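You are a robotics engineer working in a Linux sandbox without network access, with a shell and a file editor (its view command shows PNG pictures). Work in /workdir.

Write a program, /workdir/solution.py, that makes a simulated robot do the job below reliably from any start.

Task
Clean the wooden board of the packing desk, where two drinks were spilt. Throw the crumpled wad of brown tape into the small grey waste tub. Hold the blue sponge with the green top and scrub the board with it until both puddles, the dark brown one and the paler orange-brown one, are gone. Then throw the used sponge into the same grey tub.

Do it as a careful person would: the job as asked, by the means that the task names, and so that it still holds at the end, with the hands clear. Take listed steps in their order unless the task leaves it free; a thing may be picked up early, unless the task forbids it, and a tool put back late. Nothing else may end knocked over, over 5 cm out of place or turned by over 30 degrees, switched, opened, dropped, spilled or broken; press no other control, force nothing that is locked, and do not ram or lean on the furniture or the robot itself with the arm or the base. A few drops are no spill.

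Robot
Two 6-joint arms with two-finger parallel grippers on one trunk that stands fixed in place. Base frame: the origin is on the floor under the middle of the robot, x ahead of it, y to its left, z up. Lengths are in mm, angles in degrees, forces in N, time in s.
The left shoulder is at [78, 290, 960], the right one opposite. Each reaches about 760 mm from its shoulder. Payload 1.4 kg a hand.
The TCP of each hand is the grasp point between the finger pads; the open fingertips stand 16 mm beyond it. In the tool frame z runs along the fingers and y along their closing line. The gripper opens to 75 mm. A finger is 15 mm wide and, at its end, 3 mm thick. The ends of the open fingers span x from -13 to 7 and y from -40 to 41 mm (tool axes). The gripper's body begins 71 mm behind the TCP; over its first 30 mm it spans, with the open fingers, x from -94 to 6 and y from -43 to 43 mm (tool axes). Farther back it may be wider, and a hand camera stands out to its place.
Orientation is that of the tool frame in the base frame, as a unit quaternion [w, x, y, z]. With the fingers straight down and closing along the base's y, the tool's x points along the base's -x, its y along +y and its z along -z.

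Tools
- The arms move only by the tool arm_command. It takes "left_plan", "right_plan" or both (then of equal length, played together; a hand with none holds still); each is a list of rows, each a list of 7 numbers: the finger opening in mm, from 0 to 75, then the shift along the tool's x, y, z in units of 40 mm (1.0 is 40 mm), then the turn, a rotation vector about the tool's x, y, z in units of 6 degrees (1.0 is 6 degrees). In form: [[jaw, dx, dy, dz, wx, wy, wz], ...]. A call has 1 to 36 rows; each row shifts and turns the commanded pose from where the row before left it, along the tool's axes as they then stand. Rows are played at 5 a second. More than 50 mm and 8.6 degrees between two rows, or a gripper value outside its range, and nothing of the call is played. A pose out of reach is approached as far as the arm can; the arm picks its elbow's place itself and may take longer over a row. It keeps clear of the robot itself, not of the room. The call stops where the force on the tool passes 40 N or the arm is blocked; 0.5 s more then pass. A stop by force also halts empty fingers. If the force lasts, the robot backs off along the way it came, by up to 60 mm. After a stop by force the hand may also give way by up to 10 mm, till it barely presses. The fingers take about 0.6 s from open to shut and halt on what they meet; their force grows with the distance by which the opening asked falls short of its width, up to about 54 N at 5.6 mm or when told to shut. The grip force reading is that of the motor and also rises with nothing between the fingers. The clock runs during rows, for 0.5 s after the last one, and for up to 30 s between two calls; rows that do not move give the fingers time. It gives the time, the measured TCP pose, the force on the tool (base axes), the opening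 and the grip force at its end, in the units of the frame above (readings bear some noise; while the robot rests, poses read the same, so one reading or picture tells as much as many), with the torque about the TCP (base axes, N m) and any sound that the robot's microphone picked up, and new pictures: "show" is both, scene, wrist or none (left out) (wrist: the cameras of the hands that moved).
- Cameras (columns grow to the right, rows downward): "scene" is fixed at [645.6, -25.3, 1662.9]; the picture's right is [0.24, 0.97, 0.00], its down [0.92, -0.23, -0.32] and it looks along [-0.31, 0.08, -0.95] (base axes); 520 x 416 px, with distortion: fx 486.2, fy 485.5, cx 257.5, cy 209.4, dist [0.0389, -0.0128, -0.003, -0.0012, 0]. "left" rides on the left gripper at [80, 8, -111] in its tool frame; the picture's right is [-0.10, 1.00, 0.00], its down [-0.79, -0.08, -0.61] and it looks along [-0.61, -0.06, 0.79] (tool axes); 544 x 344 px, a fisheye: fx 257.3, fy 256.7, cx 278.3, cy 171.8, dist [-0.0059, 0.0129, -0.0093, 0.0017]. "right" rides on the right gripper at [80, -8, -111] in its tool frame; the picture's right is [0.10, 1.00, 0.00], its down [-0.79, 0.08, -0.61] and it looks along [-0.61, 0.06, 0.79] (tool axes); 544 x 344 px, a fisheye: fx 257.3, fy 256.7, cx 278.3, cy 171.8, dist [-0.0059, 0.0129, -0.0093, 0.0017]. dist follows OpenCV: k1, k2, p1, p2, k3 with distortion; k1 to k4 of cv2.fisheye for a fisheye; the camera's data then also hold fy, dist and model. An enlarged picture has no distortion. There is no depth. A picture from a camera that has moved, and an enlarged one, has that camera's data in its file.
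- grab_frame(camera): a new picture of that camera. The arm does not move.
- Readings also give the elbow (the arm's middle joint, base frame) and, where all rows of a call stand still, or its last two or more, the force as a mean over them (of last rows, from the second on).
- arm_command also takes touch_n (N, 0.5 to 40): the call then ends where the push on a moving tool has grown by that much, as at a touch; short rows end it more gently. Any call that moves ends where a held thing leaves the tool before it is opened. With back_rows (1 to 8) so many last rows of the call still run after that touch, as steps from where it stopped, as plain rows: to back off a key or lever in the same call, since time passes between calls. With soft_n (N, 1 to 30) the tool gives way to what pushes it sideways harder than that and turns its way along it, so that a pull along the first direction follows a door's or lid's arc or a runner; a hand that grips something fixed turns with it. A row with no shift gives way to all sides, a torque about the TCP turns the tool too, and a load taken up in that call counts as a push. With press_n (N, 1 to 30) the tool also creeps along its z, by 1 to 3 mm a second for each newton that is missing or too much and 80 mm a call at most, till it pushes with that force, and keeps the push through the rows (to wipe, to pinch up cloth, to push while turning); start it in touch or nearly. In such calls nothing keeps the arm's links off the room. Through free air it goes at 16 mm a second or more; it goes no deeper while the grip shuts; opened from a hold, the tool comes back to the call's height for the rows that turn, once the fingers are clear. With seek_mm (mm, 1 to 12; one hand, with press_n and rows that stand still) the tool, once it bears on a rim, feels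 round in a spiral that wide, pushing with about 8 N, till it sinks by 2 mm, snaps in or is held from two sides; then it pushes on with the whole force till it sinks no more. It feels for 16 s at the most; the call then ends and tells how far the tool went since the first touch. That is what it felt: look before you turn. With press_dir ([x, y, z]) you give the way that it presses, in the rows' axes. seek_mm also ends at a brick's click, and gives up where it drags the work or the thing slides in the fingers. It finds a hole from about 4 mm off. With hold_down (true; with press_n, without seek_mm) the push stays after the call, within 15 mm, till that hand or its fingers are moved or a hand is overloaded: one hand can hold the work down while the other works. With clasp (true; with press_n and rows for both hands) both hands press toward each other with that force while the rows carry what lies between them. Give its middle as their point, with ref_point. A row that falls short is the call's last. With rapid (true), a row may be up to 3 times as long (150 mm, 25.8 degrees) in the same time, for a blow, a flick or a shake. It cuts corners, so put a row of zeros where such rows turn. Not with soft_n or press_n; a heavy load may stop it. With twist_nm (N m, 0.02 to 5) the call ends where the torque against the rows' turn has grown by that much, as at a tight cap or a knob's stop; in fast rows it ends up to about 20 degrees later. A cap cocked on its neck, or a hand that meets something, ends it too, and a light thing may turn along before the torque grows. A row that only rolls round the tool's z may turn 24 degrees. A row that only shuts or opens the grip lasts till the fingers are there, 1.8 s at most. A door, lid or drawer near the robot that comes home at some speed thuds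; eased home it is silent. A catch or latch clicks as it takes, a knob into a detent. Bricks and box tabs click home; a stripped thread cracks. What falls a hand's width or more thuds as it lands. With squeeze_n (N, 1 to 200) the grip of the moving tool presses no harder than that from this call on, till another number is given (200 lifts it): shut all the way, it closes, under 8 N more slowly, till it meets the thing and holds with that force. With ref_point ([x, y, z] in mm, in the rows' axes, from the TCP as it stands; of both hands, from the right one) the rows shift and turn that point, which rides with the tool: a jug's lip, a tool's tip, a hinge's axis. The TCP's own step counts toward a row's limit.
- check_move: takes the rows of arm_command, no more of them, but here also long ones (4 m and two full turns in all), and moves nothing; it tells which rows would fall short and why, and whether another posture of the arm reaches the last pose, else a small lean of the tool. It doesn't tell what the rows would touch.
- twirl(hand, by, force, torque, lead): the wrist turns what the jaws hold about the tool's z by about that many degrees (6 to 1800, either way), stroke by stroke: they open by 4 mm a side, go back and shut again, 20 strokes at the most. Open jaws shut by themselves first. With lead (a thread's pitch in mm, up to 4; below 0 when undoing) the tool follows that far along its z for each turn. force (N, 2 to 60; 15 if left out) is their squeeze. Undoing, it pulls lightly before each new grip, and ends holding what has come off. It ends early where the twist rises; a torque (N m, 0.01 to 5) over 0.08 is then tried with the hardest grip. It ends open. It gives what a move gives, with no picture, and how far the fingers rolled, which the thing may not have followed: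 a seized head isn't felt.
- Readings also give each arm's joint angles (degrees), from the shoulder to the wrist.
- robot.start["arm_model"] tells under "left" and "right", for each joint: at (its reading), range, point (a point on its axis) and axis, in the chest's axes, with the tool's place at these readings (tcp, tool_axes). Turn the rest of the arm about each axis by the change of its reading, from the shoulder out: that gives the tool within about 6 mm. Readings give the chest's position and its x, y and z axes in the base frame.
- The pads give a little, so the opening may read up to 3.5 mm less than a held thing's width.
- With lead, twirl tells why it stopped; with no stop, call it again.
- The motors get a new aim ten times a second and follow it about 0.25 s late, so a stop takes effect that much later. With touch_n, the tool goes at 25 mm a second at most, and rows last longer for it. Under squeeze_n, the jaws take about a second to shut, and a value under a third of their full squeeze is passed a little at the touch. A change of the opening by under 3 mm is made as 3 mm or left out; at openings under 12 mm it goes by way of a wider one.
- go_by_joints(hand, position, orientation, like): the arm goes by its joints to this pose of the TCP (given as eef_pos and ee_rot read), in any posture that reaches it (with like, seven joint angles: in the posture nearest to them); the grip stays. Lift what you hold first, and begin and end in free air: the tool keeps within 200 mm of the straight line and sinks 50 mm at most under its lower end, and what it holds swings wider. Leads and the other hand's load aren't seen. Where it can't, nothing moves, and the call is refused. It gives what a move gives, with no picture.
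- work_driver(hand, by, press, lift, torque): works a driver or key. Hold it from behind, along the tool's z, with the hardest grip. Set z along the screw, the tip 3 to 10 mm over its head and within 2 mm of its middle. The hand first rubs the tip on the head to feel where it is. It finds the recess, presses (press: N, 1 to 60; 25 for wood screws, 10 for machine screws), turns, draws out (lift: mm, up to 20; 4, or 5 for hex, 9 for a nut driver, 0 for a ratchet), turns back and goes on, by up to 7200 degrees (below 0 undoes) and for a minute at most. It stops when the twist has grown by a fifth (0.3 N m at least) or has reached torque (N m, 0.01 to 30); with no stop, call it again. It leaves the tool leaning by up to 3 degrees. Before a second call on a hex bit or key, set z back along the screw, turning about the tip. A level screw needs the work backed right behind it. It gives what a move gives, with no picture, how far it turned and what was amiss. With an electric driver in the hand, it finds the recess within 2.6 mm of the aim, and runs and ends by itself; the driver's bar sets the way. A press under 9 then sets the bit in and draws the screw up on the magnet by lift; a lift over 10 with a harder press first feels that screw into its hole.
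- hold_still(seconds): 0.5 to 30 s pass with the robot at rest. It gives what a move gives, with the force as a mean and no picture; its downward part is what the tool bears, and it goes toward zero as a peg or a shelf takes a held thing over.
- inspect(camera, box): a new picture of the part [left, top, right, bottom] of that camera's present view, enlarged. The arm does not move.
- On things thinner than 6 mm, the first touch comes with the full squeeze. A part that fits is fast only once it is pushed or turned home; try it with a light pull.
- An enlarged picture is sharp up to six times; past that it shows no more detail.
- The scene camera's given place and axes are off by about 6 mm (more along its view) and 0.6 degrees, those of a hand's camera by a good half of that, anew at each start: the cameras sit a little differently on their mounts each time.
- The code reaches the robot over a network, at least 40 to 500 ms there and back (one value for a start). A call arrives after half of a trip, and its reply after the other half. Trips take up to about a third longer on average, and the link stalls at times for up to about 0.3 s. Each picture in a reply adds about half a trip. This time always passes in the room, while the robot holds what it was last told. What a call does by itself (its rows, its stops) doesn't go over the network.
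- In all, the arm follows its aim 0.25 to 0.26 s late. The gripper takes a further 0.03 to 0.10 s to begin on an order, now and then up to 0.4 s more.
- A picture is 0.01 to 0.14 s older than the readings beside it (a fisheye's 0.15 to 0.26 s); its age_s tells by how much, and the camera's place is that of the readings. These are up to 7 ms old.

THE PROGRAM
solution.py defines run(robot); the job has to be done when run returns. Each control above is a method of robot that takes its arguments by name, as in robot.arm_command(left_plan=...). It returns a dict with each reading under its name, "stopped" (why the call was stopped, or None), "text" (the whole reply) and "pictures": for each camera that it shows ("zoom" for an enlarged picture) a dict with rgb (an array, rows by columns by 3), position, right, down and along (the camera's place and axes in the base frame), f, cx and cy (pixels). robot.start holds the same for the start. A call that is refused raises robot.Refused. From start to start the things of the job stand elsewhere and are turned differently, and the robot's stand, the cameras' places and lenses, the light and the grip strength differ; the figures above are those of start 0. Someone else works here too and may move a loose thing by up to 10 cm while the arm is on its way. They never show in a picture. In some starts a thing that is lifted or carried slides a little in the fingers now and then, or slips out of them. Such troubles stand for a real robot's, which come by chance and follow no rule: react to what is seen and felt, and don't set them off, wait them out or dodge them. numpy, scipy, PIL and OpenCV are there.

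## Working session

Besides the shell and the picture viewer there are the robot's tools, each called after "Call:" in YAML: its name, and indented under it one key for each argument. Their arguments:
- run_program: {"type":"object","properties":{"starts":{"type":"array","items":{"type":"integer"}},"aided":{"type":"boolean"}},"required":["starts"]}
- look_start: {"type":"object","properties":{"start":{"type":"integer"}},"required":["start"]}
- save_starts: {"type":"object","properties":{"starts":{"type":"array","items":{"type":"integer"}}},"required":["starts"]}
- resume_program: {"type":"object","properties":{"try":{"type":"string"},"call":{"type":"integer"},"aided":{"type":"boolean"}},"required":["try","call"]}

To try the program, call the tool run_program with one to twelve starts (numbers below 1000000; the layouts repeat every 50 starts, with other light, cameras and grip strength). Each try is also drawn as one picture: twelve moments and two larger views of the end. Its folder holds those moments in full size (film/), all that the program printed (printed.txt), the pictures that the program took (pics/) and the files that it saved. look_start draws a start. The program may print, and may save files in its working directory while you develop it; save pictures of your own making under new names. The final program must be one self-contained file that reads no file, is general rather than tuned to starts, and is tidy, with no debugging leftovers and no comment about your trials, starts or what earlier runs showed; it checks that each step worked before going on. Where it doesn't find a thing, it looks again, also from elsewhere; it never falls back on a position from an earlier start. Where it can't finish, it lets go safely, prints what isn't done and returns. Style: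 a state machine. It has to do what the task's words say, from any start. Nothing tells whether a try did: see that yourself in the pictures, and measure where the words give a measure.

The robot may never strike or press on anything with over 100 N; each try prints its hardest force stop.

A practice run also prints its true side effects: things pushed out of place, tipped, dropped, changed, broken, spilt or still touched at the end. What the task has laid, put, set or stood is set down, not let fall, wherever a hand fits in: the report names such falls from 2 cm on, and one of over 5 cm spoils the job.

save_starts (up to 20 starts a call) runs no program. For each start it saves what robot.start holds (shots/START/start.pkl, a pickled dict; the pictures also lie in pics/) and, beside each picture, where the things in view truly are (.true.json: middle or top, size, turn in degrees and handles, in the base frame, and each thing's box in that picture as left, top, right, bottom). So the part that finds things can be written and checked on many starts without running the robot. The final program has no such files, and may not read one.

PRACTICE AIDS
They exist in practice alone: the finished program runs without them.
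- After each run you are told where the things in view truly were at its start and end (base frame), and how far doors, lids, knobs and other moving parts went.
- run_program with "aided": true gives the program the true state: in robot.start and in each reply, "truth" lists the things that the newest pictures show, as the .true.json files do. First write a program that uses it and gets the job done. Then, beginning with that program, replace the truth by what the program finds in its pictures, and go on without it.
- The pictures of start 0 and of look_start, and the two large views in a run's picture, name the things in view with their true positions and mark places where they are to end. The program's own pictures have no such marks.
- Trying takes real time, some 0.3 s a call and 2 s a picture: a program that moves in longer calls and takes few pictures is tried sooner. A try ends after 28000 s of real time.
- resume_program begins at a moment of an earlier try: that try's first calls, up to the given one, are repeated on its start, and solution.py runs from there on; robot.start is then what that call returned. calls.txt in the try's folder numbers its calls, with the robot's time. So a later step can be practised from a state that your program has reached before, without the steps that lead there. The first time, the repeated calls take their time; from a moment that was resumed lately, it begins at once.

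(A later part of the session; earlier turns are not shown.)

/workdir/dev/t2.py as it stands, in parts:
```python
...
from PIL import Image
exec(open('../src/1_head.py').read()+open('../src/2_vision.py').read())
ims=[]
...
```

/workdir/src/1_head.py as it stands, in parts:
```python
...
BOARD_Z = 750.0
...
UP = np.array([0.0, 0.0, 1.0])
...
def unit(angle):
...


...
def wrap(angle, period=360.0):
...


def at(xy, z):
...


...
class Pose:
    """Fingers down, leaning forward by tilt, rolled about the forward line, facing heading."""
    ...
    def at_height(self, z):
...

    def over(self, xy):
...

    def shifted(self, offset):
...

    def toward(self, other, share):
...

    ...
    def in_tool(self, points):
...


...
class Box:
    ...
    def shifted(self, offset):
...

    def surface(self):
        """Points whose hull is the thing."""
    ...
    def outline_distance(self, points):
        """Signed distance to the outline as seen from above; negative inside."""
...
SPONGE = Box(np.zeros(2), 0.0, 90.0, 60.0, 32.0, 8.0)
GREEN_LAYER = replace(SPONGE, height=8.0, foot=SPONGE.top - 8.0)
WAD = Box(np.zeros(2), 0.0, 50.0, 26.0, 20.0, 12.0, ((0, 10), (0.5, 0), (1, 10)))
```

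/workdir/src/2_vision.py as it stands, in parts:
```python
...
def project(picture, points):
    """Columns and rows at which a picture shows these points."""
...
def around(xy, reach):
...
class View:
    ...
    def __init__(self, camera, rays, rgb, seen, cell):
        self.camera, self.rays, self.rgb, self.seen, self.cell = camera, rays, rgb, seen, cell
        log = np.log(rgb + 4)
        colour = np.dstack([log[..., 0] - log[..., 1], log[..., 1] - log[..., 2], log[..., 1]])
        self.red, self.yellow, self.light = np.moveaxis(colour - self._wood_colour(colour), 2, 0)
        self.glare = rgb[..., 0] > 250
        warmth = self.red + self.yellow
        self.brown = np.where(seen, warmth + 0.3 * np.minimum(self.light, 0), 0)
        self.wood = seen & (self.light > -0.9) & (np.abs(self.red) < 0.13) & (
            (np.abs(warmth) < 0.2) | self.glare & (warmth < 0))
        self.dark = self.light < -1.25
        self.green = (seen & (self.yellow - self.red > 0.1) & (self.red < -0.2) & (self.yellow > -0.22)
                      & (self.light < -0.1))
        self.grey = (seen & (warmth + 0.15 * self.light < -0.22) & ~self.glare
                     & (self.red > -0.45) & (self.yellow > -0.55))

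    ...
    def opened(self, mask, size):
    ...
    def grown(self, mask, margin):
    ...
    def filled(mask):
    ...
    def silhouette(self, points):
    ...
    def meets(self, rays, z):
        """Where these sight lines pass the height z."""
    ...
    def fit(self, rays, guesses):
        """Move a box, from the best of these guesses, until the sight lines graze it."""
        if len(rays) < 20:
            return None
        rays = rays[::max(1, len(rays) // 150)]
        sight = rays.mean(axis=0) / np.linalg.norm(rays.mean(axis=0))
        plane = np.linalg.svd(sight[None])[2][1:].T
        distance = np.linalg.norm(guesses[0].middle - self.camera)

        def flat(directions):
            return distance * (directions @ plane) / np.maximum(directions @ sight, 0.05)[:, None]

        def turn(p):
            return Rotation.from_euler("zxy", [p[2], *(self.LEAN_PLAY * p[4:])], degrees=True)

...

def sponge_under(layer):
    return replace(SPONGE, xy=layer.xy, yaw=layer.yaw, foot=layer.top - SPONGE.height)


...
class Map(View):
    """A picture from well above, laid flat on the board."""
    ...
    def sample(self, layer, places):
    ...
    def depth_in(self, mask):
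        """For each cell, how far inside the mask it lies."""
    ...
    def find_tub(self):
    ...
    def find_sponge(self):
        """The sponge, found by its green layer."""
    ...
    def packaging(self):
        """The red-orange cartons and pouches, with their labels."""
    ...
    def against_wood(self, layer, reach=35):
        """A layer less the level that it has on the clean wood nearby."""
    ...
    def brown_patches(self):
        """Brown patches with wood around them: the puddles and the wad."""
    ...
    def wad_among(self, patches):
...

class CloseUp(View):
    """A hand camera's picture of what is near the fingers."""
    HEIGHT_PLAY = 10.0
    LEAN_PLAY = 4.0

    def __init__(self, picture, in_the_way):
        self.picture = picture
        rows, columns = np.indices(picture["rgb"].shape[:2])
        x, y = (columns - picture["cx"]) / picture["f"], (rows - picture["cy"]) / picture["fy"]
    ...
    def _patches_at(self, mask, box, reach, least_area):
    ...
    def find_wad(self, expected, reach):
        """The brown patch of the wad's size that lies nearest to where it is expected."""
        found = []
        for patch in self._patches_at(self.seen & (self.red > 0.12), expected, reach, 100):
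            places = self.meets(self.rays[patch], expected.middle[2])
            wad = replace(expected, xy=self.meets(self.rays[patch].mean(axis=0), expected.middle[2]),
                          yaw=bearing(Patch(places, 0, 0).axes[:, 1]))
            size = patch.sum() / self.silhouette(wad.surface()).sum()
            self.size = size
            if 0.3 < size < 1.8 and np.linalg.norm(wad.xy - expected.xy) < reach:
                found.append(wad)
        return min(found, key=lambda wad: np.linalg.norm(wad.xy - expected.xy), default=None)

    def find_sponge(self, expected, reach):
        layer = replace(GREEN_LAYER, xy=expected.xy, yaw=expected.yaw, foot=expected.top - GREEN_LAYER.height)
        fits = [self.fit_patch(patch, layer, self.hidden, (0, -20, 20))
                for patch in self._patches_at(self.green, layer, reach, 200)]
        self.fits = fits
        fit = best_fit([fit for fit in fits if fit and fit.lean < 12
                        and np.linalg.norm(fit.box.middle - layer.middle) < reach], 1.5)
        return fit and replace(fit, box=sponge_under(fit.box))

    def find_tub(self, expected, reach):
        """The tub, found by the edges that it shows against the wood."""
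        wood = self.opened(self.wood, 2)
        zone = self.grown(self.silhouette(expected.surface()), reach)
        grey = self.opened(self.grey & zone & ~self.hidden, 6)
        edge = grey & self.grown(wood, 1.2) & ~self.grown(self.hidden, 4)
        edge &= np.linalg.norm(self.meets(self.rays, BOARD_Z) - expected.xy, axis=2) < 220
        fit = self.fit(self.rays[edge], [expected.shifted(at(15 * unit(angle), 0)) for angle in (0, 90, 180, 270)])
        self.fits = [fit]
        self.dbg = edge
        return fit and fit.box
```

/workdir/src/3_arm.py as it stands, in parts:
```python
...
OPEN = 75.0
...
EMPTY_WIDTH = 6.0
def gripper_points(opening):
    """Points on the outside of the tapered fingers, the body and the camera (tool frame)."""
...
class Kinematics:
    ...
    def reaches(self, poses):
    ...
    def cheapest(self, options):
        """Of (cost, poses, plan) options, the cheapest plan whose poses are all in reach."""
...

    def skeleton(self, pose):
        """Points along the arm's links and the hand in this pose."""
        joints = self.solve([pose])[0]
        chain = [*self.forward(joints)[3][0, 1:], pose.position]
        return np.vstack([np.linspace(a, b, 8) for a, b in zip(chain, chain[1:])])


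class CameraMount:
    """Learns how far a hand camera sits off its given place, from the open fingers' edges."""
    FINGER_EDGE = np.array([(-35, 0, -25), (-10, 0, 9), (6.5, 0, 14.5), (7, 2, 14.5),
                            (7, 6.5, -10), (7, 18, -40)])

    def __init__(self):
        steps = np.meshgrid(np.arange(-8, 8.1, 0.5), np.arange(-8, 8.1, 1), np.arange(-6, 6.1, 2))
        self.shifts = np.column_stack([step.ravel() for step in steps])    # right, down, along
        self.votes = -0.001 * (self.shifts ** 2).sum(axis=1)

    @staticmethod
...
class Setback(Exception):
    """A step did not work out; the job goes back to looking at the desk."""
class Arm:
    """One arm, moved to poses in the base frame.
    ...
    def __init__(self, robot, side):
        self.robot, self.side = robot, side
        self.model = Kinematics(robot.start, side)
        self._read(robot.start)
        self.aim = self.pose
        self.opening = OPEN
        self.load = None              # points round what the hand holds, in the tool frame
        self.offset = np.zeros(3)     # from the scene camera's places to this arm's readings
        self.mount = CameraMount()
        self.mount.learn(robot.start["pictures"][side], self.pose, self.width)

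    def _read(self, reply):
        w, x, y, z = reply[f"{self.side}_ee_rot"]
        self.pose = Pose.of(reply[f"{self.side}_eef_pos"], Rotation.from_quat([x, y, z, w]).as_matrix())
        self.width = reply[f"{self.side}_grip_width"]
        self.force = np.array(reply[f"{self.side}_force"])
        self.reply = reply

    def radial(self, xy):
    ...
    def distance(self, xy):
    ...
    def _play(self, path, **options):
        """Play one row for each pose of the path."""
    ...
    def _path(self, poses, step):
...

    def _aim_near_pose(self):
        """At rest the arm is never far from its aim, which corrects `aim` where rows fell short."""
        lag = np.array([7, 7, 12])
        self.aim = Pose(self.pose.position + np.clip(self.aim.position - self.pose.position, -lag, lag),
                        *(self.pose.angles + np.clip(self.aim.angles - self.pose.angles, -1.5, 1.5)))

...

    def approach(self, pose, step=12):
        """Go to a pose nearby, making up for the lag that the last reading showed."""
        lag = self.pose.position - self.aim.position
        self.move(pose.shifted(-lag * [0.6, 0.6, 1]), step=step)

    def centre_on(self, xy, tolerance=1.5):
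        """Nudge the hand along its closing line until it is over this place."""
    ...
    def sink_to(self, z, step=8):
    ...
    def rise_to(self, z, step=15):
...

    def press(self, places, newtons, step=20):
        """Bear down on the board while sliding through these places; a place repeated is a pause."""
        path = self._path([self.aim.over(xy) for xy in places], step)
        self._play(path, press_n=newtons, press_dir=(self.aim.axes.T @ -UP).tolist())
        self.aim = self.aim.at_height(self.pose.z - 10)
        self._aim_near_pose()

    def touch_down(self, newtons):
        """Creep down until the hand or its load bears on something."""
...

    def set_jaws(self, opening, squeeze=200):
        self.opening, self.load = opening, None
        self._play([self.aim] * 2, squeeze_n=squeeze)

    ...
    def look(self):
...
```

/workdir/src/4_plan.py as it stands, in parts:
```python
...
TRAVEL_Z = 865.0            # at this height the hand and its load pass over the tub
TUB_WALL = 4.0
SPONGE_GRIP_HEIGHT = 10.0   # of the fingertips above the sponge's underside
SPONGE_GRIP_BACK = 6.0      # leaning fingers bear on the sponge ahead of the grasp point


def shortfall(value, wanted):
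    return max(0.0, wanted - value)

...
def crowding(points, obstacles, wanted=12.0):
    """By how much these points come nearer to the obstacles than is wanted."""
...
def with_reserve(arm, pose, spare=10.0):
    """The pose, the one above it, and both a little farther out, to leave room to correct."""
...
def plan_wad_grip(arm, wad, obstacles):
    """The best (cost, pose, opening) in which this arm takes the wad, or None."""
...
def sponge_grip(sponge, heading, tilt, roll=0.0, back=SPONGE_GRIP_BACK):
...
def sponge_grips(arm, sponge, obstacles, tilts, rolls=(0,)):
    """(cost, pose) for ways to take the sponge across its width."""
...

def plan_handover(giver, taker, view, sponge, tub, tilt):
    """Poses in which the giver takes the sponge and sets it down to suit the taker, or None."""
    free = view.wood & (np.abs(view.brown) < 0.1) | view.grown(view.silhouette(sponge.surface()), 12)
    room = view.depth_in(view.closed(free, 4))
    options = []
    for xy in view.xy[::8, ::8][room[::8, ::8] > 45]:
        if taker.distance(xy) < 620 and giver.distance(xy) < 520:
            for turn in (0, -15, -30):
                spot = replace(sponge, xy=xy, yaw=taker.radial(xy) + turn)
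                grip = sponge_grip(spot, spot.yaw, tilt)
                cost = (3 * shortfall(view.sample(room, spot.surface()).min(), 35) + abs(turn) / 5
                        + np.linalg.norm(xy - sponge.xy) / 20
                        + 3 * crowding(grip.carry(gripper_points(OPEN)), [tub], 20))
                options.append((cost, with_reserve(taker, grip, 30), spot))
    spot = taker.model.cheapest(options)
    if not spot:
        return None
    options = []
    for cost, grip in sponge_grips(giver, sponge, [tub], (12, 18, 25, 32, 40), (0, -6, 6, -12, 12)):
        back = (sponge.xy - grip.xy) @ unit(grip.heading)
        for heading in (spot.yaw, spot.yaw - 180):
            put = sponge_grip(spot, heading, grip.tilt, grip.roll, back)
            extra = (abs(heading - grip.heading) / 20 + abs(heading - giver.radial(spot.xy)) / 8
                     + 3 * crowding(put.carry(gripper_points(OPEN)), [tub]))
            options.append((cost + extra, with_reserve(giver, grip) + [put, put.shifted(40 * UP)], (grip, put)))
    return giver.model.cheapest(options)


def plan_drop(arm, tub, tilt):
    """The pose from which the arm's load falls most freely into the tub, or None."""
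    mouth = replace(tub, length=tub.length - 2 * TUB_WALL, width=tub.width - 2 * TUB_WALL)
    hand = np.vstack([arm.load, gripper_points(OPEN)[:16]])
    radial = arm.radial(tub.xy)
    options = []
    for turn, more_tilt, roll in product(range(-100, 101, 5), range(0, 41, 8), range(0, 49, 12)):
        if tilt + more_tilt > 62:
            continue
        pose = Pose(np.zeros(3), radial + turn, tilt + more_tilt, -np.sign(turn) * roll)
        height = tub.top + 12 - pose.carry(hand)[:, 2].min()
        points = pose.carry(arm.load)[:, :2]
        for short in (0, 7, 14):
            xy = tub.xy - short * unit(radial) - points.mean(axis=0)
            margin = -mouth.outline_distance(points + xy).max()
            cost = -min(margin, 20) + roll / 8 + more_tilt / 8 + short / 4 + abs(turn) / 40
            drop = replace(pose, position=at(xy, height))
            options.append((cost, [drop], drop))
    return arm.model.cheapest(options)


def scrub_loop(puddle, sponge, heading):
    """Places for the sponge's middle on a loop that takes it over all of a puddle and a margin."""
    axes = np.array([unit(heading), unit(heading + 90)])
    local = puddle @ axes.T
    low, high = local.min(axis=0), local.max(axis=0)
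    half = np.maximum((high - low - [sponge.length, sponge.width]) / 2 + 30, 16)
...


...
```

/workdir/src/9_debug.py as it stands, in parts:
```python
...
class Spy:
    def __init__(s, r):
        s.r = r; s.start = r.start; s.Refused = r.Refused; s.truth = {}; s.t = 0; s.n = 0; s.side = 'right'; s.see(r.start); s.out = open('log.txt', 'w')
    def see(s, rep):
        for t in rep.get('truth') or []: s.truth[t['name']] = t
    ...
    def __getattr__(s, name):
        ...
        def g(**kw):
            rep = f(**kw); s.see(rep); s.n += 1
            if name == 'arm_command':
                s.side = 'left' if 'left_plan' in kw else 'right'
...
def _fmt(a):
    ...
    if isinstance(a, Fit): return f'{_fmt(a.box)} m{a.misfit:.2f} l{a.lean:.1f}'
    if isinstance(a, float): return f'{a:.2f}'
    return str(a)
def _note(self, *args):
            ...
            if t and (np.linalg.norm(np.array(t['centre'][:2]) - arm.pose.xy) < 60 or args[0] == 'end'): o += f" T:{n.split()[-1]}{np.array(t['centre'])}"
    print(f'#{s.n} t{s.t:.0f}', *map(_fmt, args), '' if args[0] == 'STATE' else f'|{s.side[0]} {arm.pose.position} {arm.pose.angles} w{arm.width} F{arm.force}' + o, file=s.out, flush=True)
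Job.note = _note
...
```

View /workdir/view/a.png

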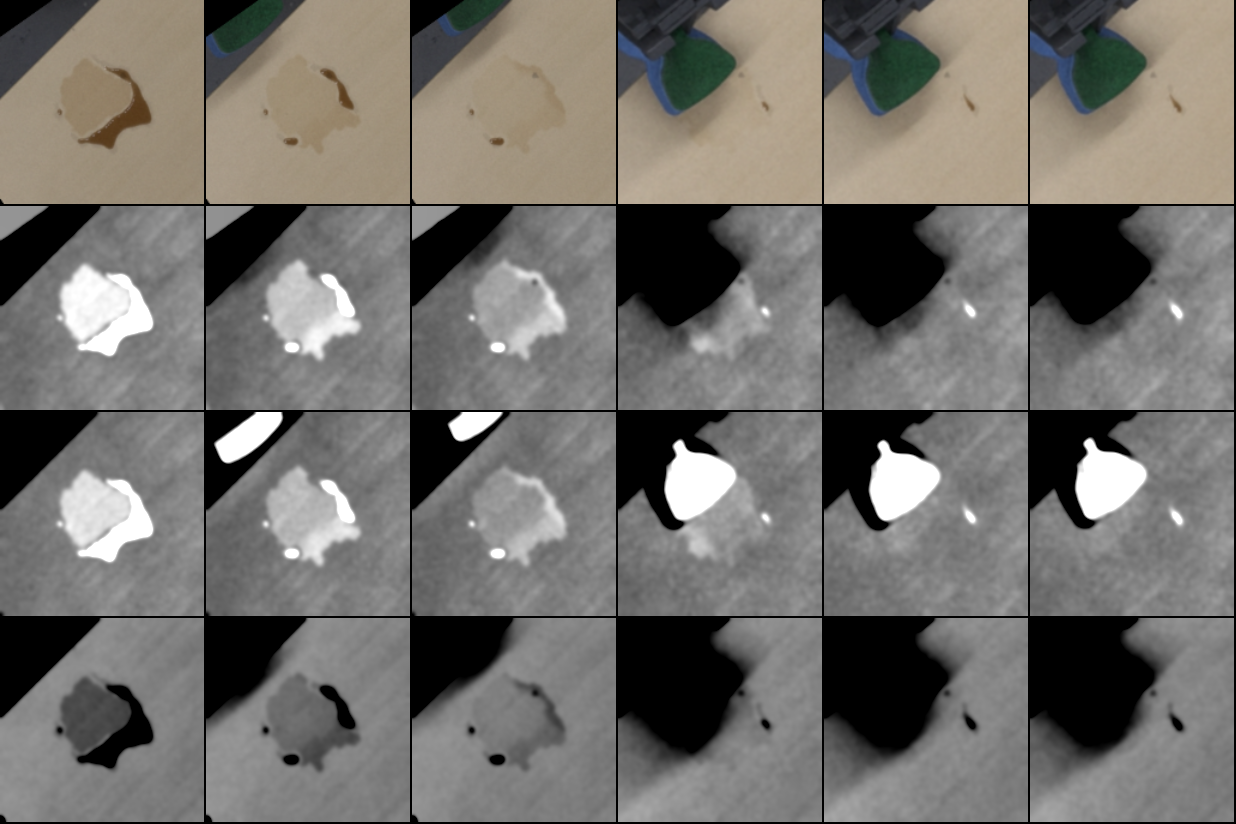

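```bash
cd /workdir && cp -r src dev/src_v2 && python3 - <<'EOF'
import re
def sub(path, old, new, count=1):
    s=open(path).read(); assert old in s, (path, old[:60]); open(path,'w').write(s.replace(old,new,count))
V='src/2_vision.py'
sub(V,'''        self.dark = self.light < -1.25
''','')
sub(V,'''        self.grey = (seen''','''        self.blue = seen & (self.red < -0.25) & (self.yellow < -0.35)
        self.grey = (seen''')
sub(V,'''class CloseUp(View):''','''    def tub_has_moved(self, tub, before, hand=None):
        """Whether wood shows where the tub stood, or the tub where wood was (ahead of the hand)."""
        place = self.silhouette(tub.surface())
        taken = before.wood & self.grey & ~self.wood & self.grown(place, 40) & ~place
        if hand:
            taken &= (self.xy - self.meets(hand.position - self.camera, BOARD_Z)) @ unit(hand.heading) > 30
        changed = place & self.wood & ~before.wood | taken
        return bool(self.patches(self.opened(changed, 6), 300))

    def shows_in_tub(self, tub, colour, least_area):
        """Whether a patch of this colour lies within the tub's rim."""
        place = self.silhouette(tub.surface())
        return any(place[patch].mean() > 0.93
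                   for patch in self.patches(self.opened(colour, 4), least_area))

    def load_offset(self, colour, points, heading):
        """From where the tip of a held thing is seen to where these points of it are read, or None."""
        axes = np.array([unit(heading), unit(heading + 90)])

        def tip(mask):
            local = self.meets(self.rays[mask], points[:, 2].mean()) @ axes.T
            front = local[local[:, 0] > local[:, 0].max() - 18]
            return np.array([front[:, 0].max(), (front[:, 1].min() + front[:, 1].max()) / 2]) @ axes

        expected = self.silhouette(points)
        offsets = [tip(expected) - tip(patch) for patch in self.patches(self.opened(colour, 4), 80)
                   if patch.sum() < 1.3 * expected.sum()]
        return min((offset for offset in offsets if np.linalg.norm(offset) < 50), key=np.linalg.norm, default=None)

    def footprint(self, points, margin):
        return self.grown(self.silhouette(np.column_stack([points, np.full(len(points), BOARD_Z)])), margin)

    def residue(self, puddle):
        """The places in and around a puddle that are still stained; None if it is not in plain view."""
        bare = self.wood | (self.brown > 0)
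        if bare[self.footprint(puddle, 3)].mean() < 0.98:
            return None
        tint = cv2.GaussianBlur(self.against_wood(self.brown, 60).astype("f4"), (0, 0), 1.5 / self.cell)
        zone = self.footprint(puddle, 55) & (self.depth_in(self.filled(bare)) > 5)
        zone &= ~self.grown(self.packaging(), 8)
        grain = 1.5 * np.median(np.abs(tint[zone]))
        patches = self.patches(zone & (tint > np.clip(4 * grain, 0.022, 0.04)), 12)
        self.dbg = tint, zone, grain  # dbg
        return self.xy[np.any(patches, axis=0)] if patches else np.empty((0, 2))


class CloseUp(View):''')
s=open(V).read()
s=s.replace('''        return None


    def tub_has_moved''','''        return None

    def tub_has_moved''')
s=s.replace("            self.size = size\n","            self.size = size  # dbg\n").replace("        self.fits = fits\n","        self.fits = fits  # dbg\n")
s=s[:s.index('\n    def find_tub(self, expected, reach):')]
open(V,'w').write(s)

A='src/3_arm.py'
s=open(A).read()
s=s[:s.index('\n    def skeleton(self, pose):')]+s[s.index('\n\nclass CameraMount'):]
a=s.index('    def _aim_near_pose'); b=s.index('    def approach(')
s=s[:a]+'''    def slide(self, *poses, step=20):
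        self._play(self._path(poses, step))

    def move(self, *poses, step=30):
        """A move that ends in free air, where the arm rests near its aim even if rows fell short."""
        self.slide(*poses, step=step)
        lag = np.array([9, 9, 16])
        self.aim = Pose(self.pose.position + np.clip(self.aim.position - self.pose.position, -lag, lag),
                        *(self.pose.angles + np.clip(self.aim.angles - self.pose.angles, -2.5, 2.5)))

'''+s[b:]
a=s.index('    def press('); b=s.index('    def set_jaws(')
s=s[:a]+'''    def touch_down(self, expected_z, give):
        """Sink until the hand or its load bears on the board and the arm has given way this much."""
        self.slide(self.aim.shifted(-max(12.0, self.pose.z - expected_z - 12) * UP), step=8)
        free_lag = min(self.pose.z - self.aim.z, 14.0)
        while (missing := give + free_lag - (self.pose.z - self.aim.z)) > 1:
            if self.pose.z < expected_z - 30:
                raise Setback(f"the {self.side} hand does not feel the board")
            self.slide(self.aim.shifted(-(missing + 2) * UP), step=8)
            self.robot.say("   td", self.pose.position, self.pose.z - self.aim.z, free_lag, self.force)  # dbg

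    def ease_off(self):
        """Stop bearing down, without lifting."""
        self.slide(self.aim.at_height(self.pose.z + 2), step=6)

    def holds(self):
        """Whether the load is still there once the fingers have had time to shut."""
        if self.load is not None:
            self._read(self.robot.hold_still(seconds=1.5))
            if self.width < EMPTY_WIDTH:
                self.load = None
        return self.load is not None

'''+s[b:]
s=s.replace('''        self.force = np.array(reply[f"{self.side}_force"])\n''','''        self.force = np.array(reply[f"{self.side}_force"])  # dbg\n''')
open(A,'w').write(s)

P='src/4_plan.py'
s=open(P).read()
s=s.replace('''SPONGE_GRIP_BACK = 6.0      # leaning fingers bear on the sponge ahead of the grasp point
''','''SPONGE_GRIP_BACK = 6.0      # leaning fingers bear on the sponge ahead of the grasp point
SCRUB_TILT = 45.0           # the lean that lets the right arm reach the far side of the board
SCRUB_GIVE = 15.0           # the arm bears down with about 5 N when it has given way this much
SCRUB_LAG = 9.0             # by which the sponge trails its aim as it slides
''')
s=s.replace("def plan_handover(giver, taker, view, sponge, tub, tilt):","def plan_handover(giver, taker, view, sponge, tub):").replace("grip = sponge_grip(spot, spot.yaw, tilt)","grip = sponge_grip(spot, spot.yaw, SCRUB_TILT)")
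s=s.replace('''def plan_drop(arm, tub, tilt):''','''def plan_drop(arm, tub, tilt):''')
s=s[:s.index('def scrub_loop(')]+'''def scrubbing_aim(pose):
    """The aim that holds the hand in this pose once its wrist has given way against the board."""
    return replace(pose, tilt=pose.tilt - 5).shifted(-at(17 * unit(pose.heading), SCRUB_GIVE + 11))


def scrub_loop(stain, heading):
    """Places for the sponge's middle on a loop that takes it over all of a stain and a margin."""
    axes = np.array([unit(heading), unit(heading + 90)])
    local = stain @ axes.T
    low, high = local.min(axis=0), local.max(axis=0)
    half = np.maximum((high - low - [SPONGE.length, SPONGE.width]) / 2 + [30, 24], 18) + SCRUB_LAG
    circle = np.array([unit(angle) for angle in range(0, 360, 30)])
    return ((low + high) / 2 + half * np.sign(circle) * np.abs(circle) ** 0.7) @ axes


def plan_scrub(arm, stain, grip, tub):
    """A loop of poses that scrubs the stain with the sponge as taken by this grip, or None.

    Each pose is drawn toward the stain's middle as far as reach and the tub demand.
    """
    hand = np.vstack([arm.load, gripper_points(arm.width)])
    shares = np.linspace(1, -0.5, 10)
    options = []
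    for turn in (0, -15, 15, -30, 30, -50, 50):
        pose = replace(grip.over((0, 0)), heading=arm.radial(stain.mean(axis=0)) + turn)
        lead = pose.carry(arm.load)[:, :2].mean(axis=0)
        places = scrub_loop(stain, pose.heading) - lead
        middle = places.mean(axis=0)
        poses = [pose.over(middle + share * (xy - middle)) for xy in places for share in shares]
        fine = arm.model.reaches([scrubbing_aim(p) for p in poses])
        fine = (fine & [not crowding(p.carry(hand), [tub], 2) for p in poses]).reshape(len(places), -1)
        loop = [poses[k * len(shares) + row.argmax()] for k, row in enumerate(fine) if row.any()]
        if len(loop) > 3:
            covers = [replace(SPONGE, xy=p.xy + lead, yaw=p.heading).outline_distance(stain) < -14 for p in loop]
            dwell = np.mean(covers, axis=0)
            options.append((5 * np.mean(dwell < 0.1) - np.percentile(dwell, 2) + abs(turn) / 200, loop))
    return min(options, key=lambda option: option[0])[1] if options else None
'''
open(P,'w').write(s)
EOF
cat > src/5_job.py <<'EOF'


# ----------------------------------------------------------------------------- the job

PARKED = {"left": Pose(np.array([300.0, 390.0, 1030.0]), 20, 18),
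          "right": Pose(np.array([270.0, -440.0, 1000.0]), -30, 12)}
# The left hand passes here so that it stays high until it is clear of the cartons.
LEFT_GATE = Pose(np.array([300.0, 160.0, 1020.0]), -25, 18)
LOOKOUTS = [("right", (380, 20)), ("right", (470, -130)), ("left", (340, 130)), ("left", (470, 90))]
SQUEEZE = 15
CARRY_HEIGHT = 30.0
WAD_DROP_TILT = 55.0        # at this lean the scene camera sees the wad beyond the hand
SCRUB_ROUNDS = 4            # of three loops each
ATTEMPTS = {"survey": 25, "search": 3, "take_wad": 7, "bin_wad": 8, "take_sponge": 10, "pass_sponge": 6,
            "scrub": 14, "check_board": 6, "bin_sponge": 8, "recover": 16}


class Job:
    """The states are the methods named in ATTEMPTS; each returns the next, or None at the end."""

    def __init__(self, robot):
        self.robot = robot
        self.left, self.right = Arm(robot, "left"), Arm(robot, "right")
        self.arm = self.right           # the arm at work
        self.state = self.last_state = "survey"
        self.attempts = dict.fromkeys(ATTEMPTS, 0)
        self.view = self.tub = self.sponge = self.wad = None
        self.puddles = []               # each as the points that it covered at first
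        self.stains = None              # what is still to be scrubbed, once scrubbing has begun
        self.grip = self.green_top = None
        self.wad_binned = self.board_clean = self.sponge_binned = False

    def run(self):
        while self.state and self.attempts[self.state] < ATTEMPTS[self.state]:
            self.note("STATE", self.state)
            self.attempts[self.state] += 1
            try:
                self.state = getattr(self, self.state)()
            except (Setback, self.robot.Refused) as setback:
                print(f"{self.state}: {setback}")
                self.note("SETBACK", setback)
                if self.state != "recover":
                    self.state, self.last_state = "recover", self.state
        self.finish()

    # ---- looking

    def scene(self):
        return Map(self.robot.grab_frame(camera="scene")["pictures"]["scene"])

    def scene_close(self, xy, reach):
        area = around(xy, reach)
        picture = self.robot.start["pictures"]["scene"]
        u, v = project(picture, [(x, y, BOARD_Z) for x in area[:2] for y in area[2:]])
        rows, columns = picture["rgb"].shape[:2]
        box = [int(np.clip(u.min(), 0, columns - 40)), int(np.clip(v.min(), 0, rows - 40)),
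               int(np.clip(u.max() + 1, 40, columns)), int(np.clip(v.max() + 1, 40, rows))]
        return Map(self.robot.inspect(camera="scene", box=box)["pictures"]["zoom"], area, 1.0)

    def take_in(self, view):
        """Add what a view shows to what is known."""
        self.tub = self.tub or view.find_tub()
        self.sponge = self.sponge or view.find_sponge()
        if not self.tub:
            return
        tub = view.silhouette(self.tub.surface())
        patches = [patch for patch in view.brown_patches()
                   if self.right.distance(patch.xy) < 730 and not view.sample(tub, patch.xy)]
        self.wad = self.wad or view.wad_among(patches)
        for patch in patches:
            known = any(np.linalg.norm(patch.xy - puddle.mean(axis=0)) < 60 for puddle in self.puddles)
            if patch.area > 1700 and not known and self.stains is None:
                self.puddles.append(patch.points)

    def missing(self):
        found = {"the tub": self.tub, "the wad": self.wad or self.wad_binned,
                 "the sponge": self.sponge or self.sponge_binned, "a puddle": len(self.puddles) >= 2}
        return [name for name, thing in found.items() if not thing]

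    def stand_aside(self, xy):
        """Hold the load over other parts of the board in turn, to give a view of this place."""
        arm = self.arm
        places = [puddle.mean(axis=0) for puddle in self.puddles] + [self.grip.xy, self.tub.xy]
        for place in sorted(places, key=lambda place: -np.linalg.norm(place - xy)):
            pose = Pose(at(place, TRAVEL_Z), arm.radial(place), self.grip.tilt)
            if arm.model.reaches([pose])[0]:
                self.travel(arm, pose, step=20)
                yield

    def tub_stayed(self):
        """Check that the tub is where it was; if it is not, find it anew."""
        if not self.scene().tub_has_moved(self.tub, self.view, self.arm.pose):
            return True
        self.note("TUB MOVED")
        for _ in self.stand_aside(self.tub.xy):
            view = self.scene()
            tub = view.find_tub()
            if tub:
                self.view, self.tub = view, tub
                return False
        raise Setback("the tub is out of sight")

    def locate_load(self):
        """Renew the arm's offset from where the scene camera sees its load; gives the change."""
        arm = self.arm
        view = self.scene_close(arm.pose.xy - arm.offset[:2], 110)
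        if self.green_top is None:
            colour, part = view.tape & view.grown(view.silhouette(self.tub.surface()), 15), arm.load
        else:
            colour, part = view.green, self.green_top
        change = view.load_offset(colour, arm.pose.carry(part) - arm.offset, arm.pose.heading)
        self.note("load located", change, arm.offset)
        change = np.zeros(3) if change is None else at(change, 0)
        arm.offset = arm.offset + change
        return change

    # ---- moving

    def park(self, arm):
        home = PARKED[arm.side]
        if np.linalg.norm(arm.pose.position - home.position) > 25:
            arm.rise_to(TRAVEL_Z)
            arm.move(*([LEFT_GATE, home] if arm is self.left else [home]), step=45)

    def travel(self, arm, pose, step=35):
        arm.rise_to(TRAVEL_Z + arm.offset[2])
        gate = [LEFT_GATE] if arm is self.left and arm.pose.z > 1000 else []
        arm.move(*gate, pose.at_height(TRAVEL_Z + arm.offset[2]), step=step)

    def carry(self, pose):
        """Take the load to above this pose, low over the board unless the tub is in the way."""
        arm = self.arm
        above = pose.shifted(CARRY_HEIGHT * UP)
        hand = np.vstack([arm.load, gripper_points(arm.width)])
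        start = arm.aim.at_height(above.z)
        swept = np.vstack([start.toward(above, share).carry(hand) for share in np.linspace(0, 1, 30)])
        if crowding(swept, [self.tub.shifted(arm.offset)], 15):
            self.travel(arm, pose, step=20)
        else:
            arm.rise_to(above.z)
        arm.move(above, step=18)

    def go_to_view(self, grip):
        """Go to where the hand camera sees the place of this grip."""
        back = 0.6 * (TRAVEL_Z - grip.z) * np.tan(np.radians(grip.tilt))
        self.travel(self.arm, grip.over(grip.xy - back * unit(grip.heading)))

    def shut_on(self, name):
        arm = self.arm
        arm.set_jaws(0, SQUEEZE)
        self.note("gripped")
        if arm.width < EMPTY_WIDTH:
            raise Setback(f"the fingers missed {name}")
        self.grip = arm.pose

    def let_go(self):
        """Open the hand where it is and lift it slowly clear."""
        arm = self.arm
        arm.ease_off()
        arm.set_jaws(OPEN)
        arm.rise_to(min(arm.pose.z + 35, TRAVEL_Z), step=5)

    def set_down(self):
        self.arm.touch_down(self.grip.z, 7)
        self.note("put")
        self.let_go()

    def throw(self, tilt):
        """Let the load fall into the tub; False if the tub has moved meanwhile."""
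        arm = self.arm
        drop = plan_drop(arm, self.tub.shifted(arm.offset), tilt)
        if not drop:
            raise Setback("the tub is out of reach")
        self.note("drop", drop)
        self.travel(arm, drop, step=20)
        for _ in range(3):
            arm.approach(drop)
            if not self.tub_stayed():
                return False
            drop = drop.shifted(self.locate_load())
            if np.linalg.norm(drop.xy - arm.pose.xy) < 5:
                break
        self.note("release", drop)
        arm.set_jaws(OPEN)
        return True

    # ---- states

    def survey(self):
        """With the hands out of the way, see where everything is and what is done."""
        self.park(self.left)
        self.park(self.right)
        view = self.scene()
        stayed = self.tub and not view.tub_has_moved(self.tub, self.view)
        self.tub = view.find_tub() or (self.tub if stayed else None)
        self.view, self.sponge, self.wad = view, None, None
        self.take_in(view)
        self.note("survey", self.tub, self.sponge, self.wad, [p.mean(axis=0) for p in self.puddles])
        return self.next_step("search")

    def search(self):
        """Look again for what is missing: in enlarged pictures, then with the hand cameras."""
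        for xy in product((370, 530, 690), (-200, 20, 240)):
            if self.missing():
                self.take_in(self.scene_close(np.array(xy), 170))
        for side, xy in LOOKOUTS:
            if self.missing():
                arm = self.arm = getattr(self, side)
                arm.move(Pose(at(xy, 1000), arm.radial(np.array(xy)), 10))
                self.take_in(Map(arm.picture()))
                self.park(arm)
        self.note("search", self.tub, self.sponge, self.wad, [p.mean(axis=0) for p in self.puddles])
        return self.next_step("survey")

    def next_step(self, if_missing):
        if self.tub and (self.attempts["bin_wad"] or self.attempts["bin_sponge"]):
            view = self.scene_close(self.tub.xy, 120)
            self.wad_binned |= not self.wad and view.shows_in_tub(self.tub, view.tape, 150)
            self.sponge_binned = view.shows_in_tub(self.tub, view.green | view.blue, 1800)
            self.note("in tub", self.wad_binned, self.sponge_binned)
        if self.missing():
            print("not in sight:", ", ".join(self.missing()))
            return if_missing
        if not self.wad_binned:
            return "take_wad"
        return None if self.sponge_binned else "take_sponge"

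    def take_wad(self):
        plans = [(plan_wad_grip(arm, self.wad, [self.tub, self.sponge]), arm) for arm in (self.right, self.left)]
        plans = [(plan[0] + 8 * (arm is self.left), arm, *plan[1:]) for plan, arm in plans if plan]
        if not plans:
            raise Setback("the wad is out of reach")
        _, arm, grip, opening = min(plans, key=lambda plan: plan[0])
        self.arm, arm.opening = arm, opening
        height = grip.z - self.wad.foot
        self.go_to_view(grip.shifted(arm.offset))
        wad = arm.look().find_wad(self.wad.shifted(arm.offset), 45)
        self.note("wad seen", wad, grip, opening)
        if not wad or abs(wrap(wad.yaw - self.wad.yaw, 180)) > 25:
            raise Setback("the wad is not where it was")
        grip = grip.over(wad.xy).at_height(wad.foot + height)
        arm.move(grip.at_height(arm.aim.z), grip.shifted(40 * UP), step=15)
        for _ in range(3):
            wad = arm.look().find_wad(wad, 25)
            self.note("wad seen", wad)
            if not wad:
                raise Setback("the wad is not where it was")
            grip = grip.over(wad.xy).at_height(wad.foot + height)
            arm.approach(grip.shifted(32 * UP))
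            arm.centre_on(wad.xy)
            arm.touch_down(grip.z, 6)
            wad = arm.look().find_wad(replace(wad, foot=arm.pose.z - height), 25)
            self.note("wad at touch", wad)
            if not wad:
                raise Setback("the wad is not between the fingers")
            ahead, aside = np.abs([unit(grip.heading), unit(grip.heading + 90)] @ (wad.xy - arm.pose.xy))
            if ahead < 11 and aside < 9:
                break
            arm.rise_to(arm.pose.z + 32)
        else:
            raise Setback("the fingers do not get round the wad")
        arm.offset = wad.middle - self.wad.middle
        arm.ease_off()
        self.shut_on("the wad")
        crosswise = arm.width > (WAD.length + WAD.width) / 2
        arm.load = arm.pose.in_tool(replace(wad, xy=arm.pose.xy, yaw=grip.heading + 90 * crosswise).surface())
        self.green_top = None
        return "bin_wad"

    def bin_wad(self):
        return "survey" if self.throw(WAD_DROP_TILT) else "bin_wad"

    def sight_sponge(self, expected, grip, back, reach):
        """Look at the sponge; gives it and the grip on it, as they will read once the hand is down.

        The hand leans some degrees from its reading, so the sponge is seen to lean and seems
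        to drift as the hand comes down.
        """
        view = self.arm.look()
        fit = view.find_sponge(expected, reach)
        self.note("sponge seen", view.fits)
        if not fit:
            raise Setback("the sponge is not where it was")
        drift = (self.arm.pose.z - fit.box.top) * fit.upright[:2]
        sponge = replace(fit.box, xy=fit.box.xy + drift)
        heading = grip.heading + wrap(sponge.yaw - grip.heading, 180)
        roll = -np.degrees(fit.upright[:2] @ unit(heading + 90))
        return sponge, sponge_grip(sponge, heading, grip.tilt, grip.roll + roll, back)

    def grip_sponge(self, arm, planned):
        self.arm, arm.opening = arm, OPEN
        back = (self.sponge.xy - planned.xy) @ unit(planned.heading)
        self.go_to_view(planned.shifted(arm.offset))
        sponge, grip = self.sight_sponge(self.sponge.shifted(arm.offset), planned, back, 45)
        arm.move(grip.at_height(arm.aim.z), grip.shifted(32 * UP), step=15)
        sponge, grip = self.sight_sponge(sponge, planned, back, 20)
        arm.approach(grip.shifted(29 * UP))
        arm.centre_on(grip.xy)
        arm.sink_to(grip.z)
        self.note("down", grip)
        arm.look()  # dbg
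        arm.offset = sponge.middle - self.sponge.middle
        self.shut_on("the sponge")
        arm.load = arm.pose.in_tool(sponge.surface())
        self.green_top = arm.pose.in_tool(green_layer_of(sponge).surface())

    def take_sponge(self):
        arm = self.right
        options = sponge_grips(arm, self.sponge, [self.tub], [SCRUB_TILT])
        grip = arm.model.cheapest([(cost, with_reserve(arm, pose), pose) for cost, pose in options if cost < 40])
        if not grip:
            return "pass_sponge"
        self.grip_sponge(arm, grip)
        if self.stains is None:
            self.stains = sorted(self.puddles, key=lambda puddle: arm.distance(puddle.mean(axis=0)))
        return "scrub" if self.stains else "check_board"

    def pass_sponge(self):
        """Lay the sponge where, and turn it so that, the right hand can take it for scrubbing."""
        for arm in (self.left, self.right):
            plan = plan_handover(arm, self.right, self.view, self.sponge, self.tub)
            if plan:
                grip, put = plan
                self.note("stage", grip, put)
                self.grip_sponge(arm, grip)
                self.carry(replace(put.shifted(arm.offset), roll=self.grip.roll))
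                self.set_down()
                return "survey"
        raise Setback("the sponge is out of reach")

    def scrub(self):
        arm, stain = self.right, self.stains[0]
        for _ in range(4):
            loop = plan_scrub(arm, stain + arm.offset[:2], self.grip, self.tub.shifted(arm.offset))
            if not loop:
                raise Setback("a stain is out of reach")
            middle = loop[0].over(np.mean([pose.xy for pose in loop], axis=0))
            self.carry(scrubbing_aim(middle).at_height(middle.z))
            if self.tub_stayed() and np.linalg.norm(self.locate_load()) < 5:
                break
        arm.touch_down(middle.z, SCRUB_GIVE)
        self.note("down", stain.mean(axis=0), middle, len(loop), np.ptp([p.xy for p in loop], axis=0))
        arm.look()  # dbg
        depth = arm.aim.z
        for count in range(SCRUB_ROUNDS):
            poses = [middle.toward(pose, size) for size in (1, 0.6, 1) for pose in loop[::(-1) ** count]]
            arm.slide(*(scrubbing_aim(pose).at_height(depth) for pose in poses + [middle]), step=22)
            self.note("rubbed", arm.pose.z - depth)
        arm.rise_to(arm.pose.z + CARRY_HEIGHT)
        self.stains.pop(0)
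        return "scrub" if self.stains else "check_board"

    def check_board(self):
        """Look closely at where the puddles were; whatever is left is scrubbed again."""
        stains = []
        for puddle in self.puddles:
            xy = puddle.mean(axis=0)
            residue = self.scene_close(xy, 110).residue(puddle) if np.linalg.norm(xy - self.arm.pose.xy) > 150 else None
            aside = self.stand_aside(xy)
            while residue is None and next(aside, False) is None:
                residue = self.scene_close(xy, 110).residue(puddle)
            if residue is None:
                raise Setback("a puddle's place is out of sight")
            self.note("residue", xy, len(residue), residue.mean(axis=0) if len(residue) else "")
            if len(residue):
                stains.append(residue)
        self.board_clean = not stains
        self.stains = stains if self.attempts["check_board"] < 4 else []
        return "scrub" if self.stains else "bin_sponge"

    def bin_sponge(self):
        return "survey" if self.throw(self.grip.tilt) else "bin_sponge"

    def recover(self):
        """After a setback: go on with the load if it is still held, or else start from a fresh look."""
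        arm = self.arm
        if not arm.holds():
            self.let_go()
            return "survey"
        if self.last_state == "pass_sponge":
            self.set_down()
            return "survey"
        arm.rise_to(TRAVEL_Z + arm.offset[2])
        return self.last_state

    def finish(self):
        """Leave the hands empty and clear, and tell what is not done."""
        try:
            if self.arm.holds():
                self.carry(self.grip)
                self.set_down()
            self.park(self.left)
            self.park(self.right)
        except (Setback, self.robot.Refused) as setback:
            print(f"finish: {setback}")
        for puddle in self.puddles: self.note("end", len(self.scene_close(puddle.mean(axis=0), 110).residue(puddle)))  # dbg
        steps = {"the wad is not in the tub": self.wad_binned, "the board is not clean": self.board_clean,
                 "the sponge is not in the tub": self.sponge_binned}
        undone = [text for text, done in steps.items() if not done]
        print("Not done: " + "; ".join(undone) if undone else "Done.")


def run(robot):
    Job(robot).run()
EOF
python3 - <<'EOF'
def sub(path, old, new, count=1):
    s=open(path).read(); assert old in s, (path, old[:60]); open(path,'w').write(s.replace(old,new,count))
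V='/workdir/src/2_vision.py'
sub(V,"        self.blue = seen","        self.tape = seen & (self.red > 0.12)\n        self.blue = seen")
sub(V,"self._patches_at(self.seen & (self.red > 0.12), expected","self._patches_at(self.tape, expected")
sub(V,"        layer = replace(GREEN_LAYER, xy=expected.xy, yaw=expected.yaw, foot=expected.top - GREEN_LAYER.height)\n","        layer = green_layer_of(expected)\n")
sub(V,"def sponge_under(layer):","def green_layer_of(sponge):\n    return replace(GREEN_LAYER, xy=sponge.xy, yaw=sponge.yaw, foot=sponge.top - GREEN_LAYER.height)\n\n\ndef sponge_under(layer):")
D='/workdir/src/9_debug.py'
sub(D,"    def see(s, rep):","    def say(s, *a): print(*map(_fmt, a), file=s.out, flush=True)\n    def see(s, rep):")
sub(D,"    if isinstance(a, float): return","    if isinstance(a, (float, np.floating)): return")
sub(D,"    print(f'#{s.n} t{s.t:.0f}',","    print(f'#{s.n} t{s.t:.0f} p{s.p}',")
sub(D,"s.t = 0;","s.t = 0; s.p = 0;")
sub(D,"s.n += 1\n","s.n += 1; s.p += len(rep.get('pictures') or {})\n")
EOF
cat > dev/build.sh <<'EOF'
cd /workdir/src
if [ "$1" = final ]; then
  cat 1_head.py 2_vision.py 3_arm.py 4_plan.py 5_job.py | grep -v -e '# dbg$' -e '^ *self\.note(' > ../solution.py
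else
  cat 1_head.py 2_vision.py 3_arm.py 4_plan.py 5_job.py 9_debug.py > ../solution.py
fi
python3 -m py_compile ../solution.py
EOF
sh dev/build.sh; python3 --version; python3 -m pyflakes solution.py 2>&1 | head
```

```text
Python 3.13.15
python3.13: No module named pyflakes
```

Call:
run_program:
  starts: [4]
  aided: true

```text
start 4: the program ran to its end; ended at 234 s after 115 calls; force stops 0; side effects: none; picture: runs/016_start4/film.png
truly, at the start (base frame, mm): tape wad middle [581.0, -93.0, 760.0], turned -143.0 degrees; desk waste tub middle [658.0, 36.0, 780.0], turned 45.0 degrees; sponge middle [535.0, 200.0, 766.0]; near dust flap of the y-series carton middle [383.0, 419.0, 867.0], turned to 142.0 degrees (shut 0.0, open 150.0); y-series carton tuck flap middle [507.0, 452.0, 957.0], turned to 18.0 degrees (shut 4.0, open 90.0); y-series carton lid middle [508.0, 451.0, 904.0], turned to 100.0 degrees (shut 0.0, open 175.0)
truly, at the end (base frame, mm): tape wad middle [662.0, 1.0, 765.0], turned -138.0 degrees; desk waste tub middle [658.0, 36.0, 780.0], turned 45.0 degrees; sponge middle [668.0, 38.0, 782.0]; near dust flap of the y-series carton middle [383.0, 419.0, 867.0], turned to 142.0 degrees (shut 0.0, open 150.0); y-series carton tuck flap middle [507.0, 452.0, 957.0], turned to 18.0 degrees (shut 4.0, open 90.0); y-series carton lid middle [508.0, 451.0, 904.0], turned to 100.0 degrees (shut 0.0, open 175.0); tuck-top y-series carton middle [466.0, 495.0, 801.0], turned -47.0 degrees; ink pad middle [318.0, 559.0, 756.0], turned -45.0 degrees; far dust flap of the y-series carton middle [548.0, 573.0, 867.0], turned to 142.0 degrees (shut 0.0, open 150.0); lot k pouch middle [563.0, 385.0, 772.0];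 lot k pouch middle [562.0, 384.0, 763.0]; lot k pouch middle [561.0, 382.0, 754.0]
truly, parts that move: near dust flap of the y-series carton turns from 0 (shut) to 150 (open) degrees: 142 at the start, 142 to 142 on the way, 142 at the end; y-series carton tuck flap turns from 4 (shut) to 90 (open) degrees: 18 at the start, 18 to 18 on the way, 18 at the end; y-series carton lid turns from 0 (shut) to 175 (open) degrees: 100 at the start, 100 to 100 on the way, 100 at the end; far dust flap of the y-series carton turns from 0 (shut) to 150 (open) degrees: 142 at the start, 142 to 142 on the way, 142 at the end; contact bar turns from 0 (shut) to 110 (open) degrees: 110 at the start, 110 to 110 on the way, 110 at the end; tester switch turns from -12 (shut) to 12 (open) degrees: -12 at the start, -12 to -12 on the way, -12 at the end; test key slides from 0 (shut) to 2 (open) mm: -0 at the start, -0 to -0 on the way, -0 at the end
Done.
```

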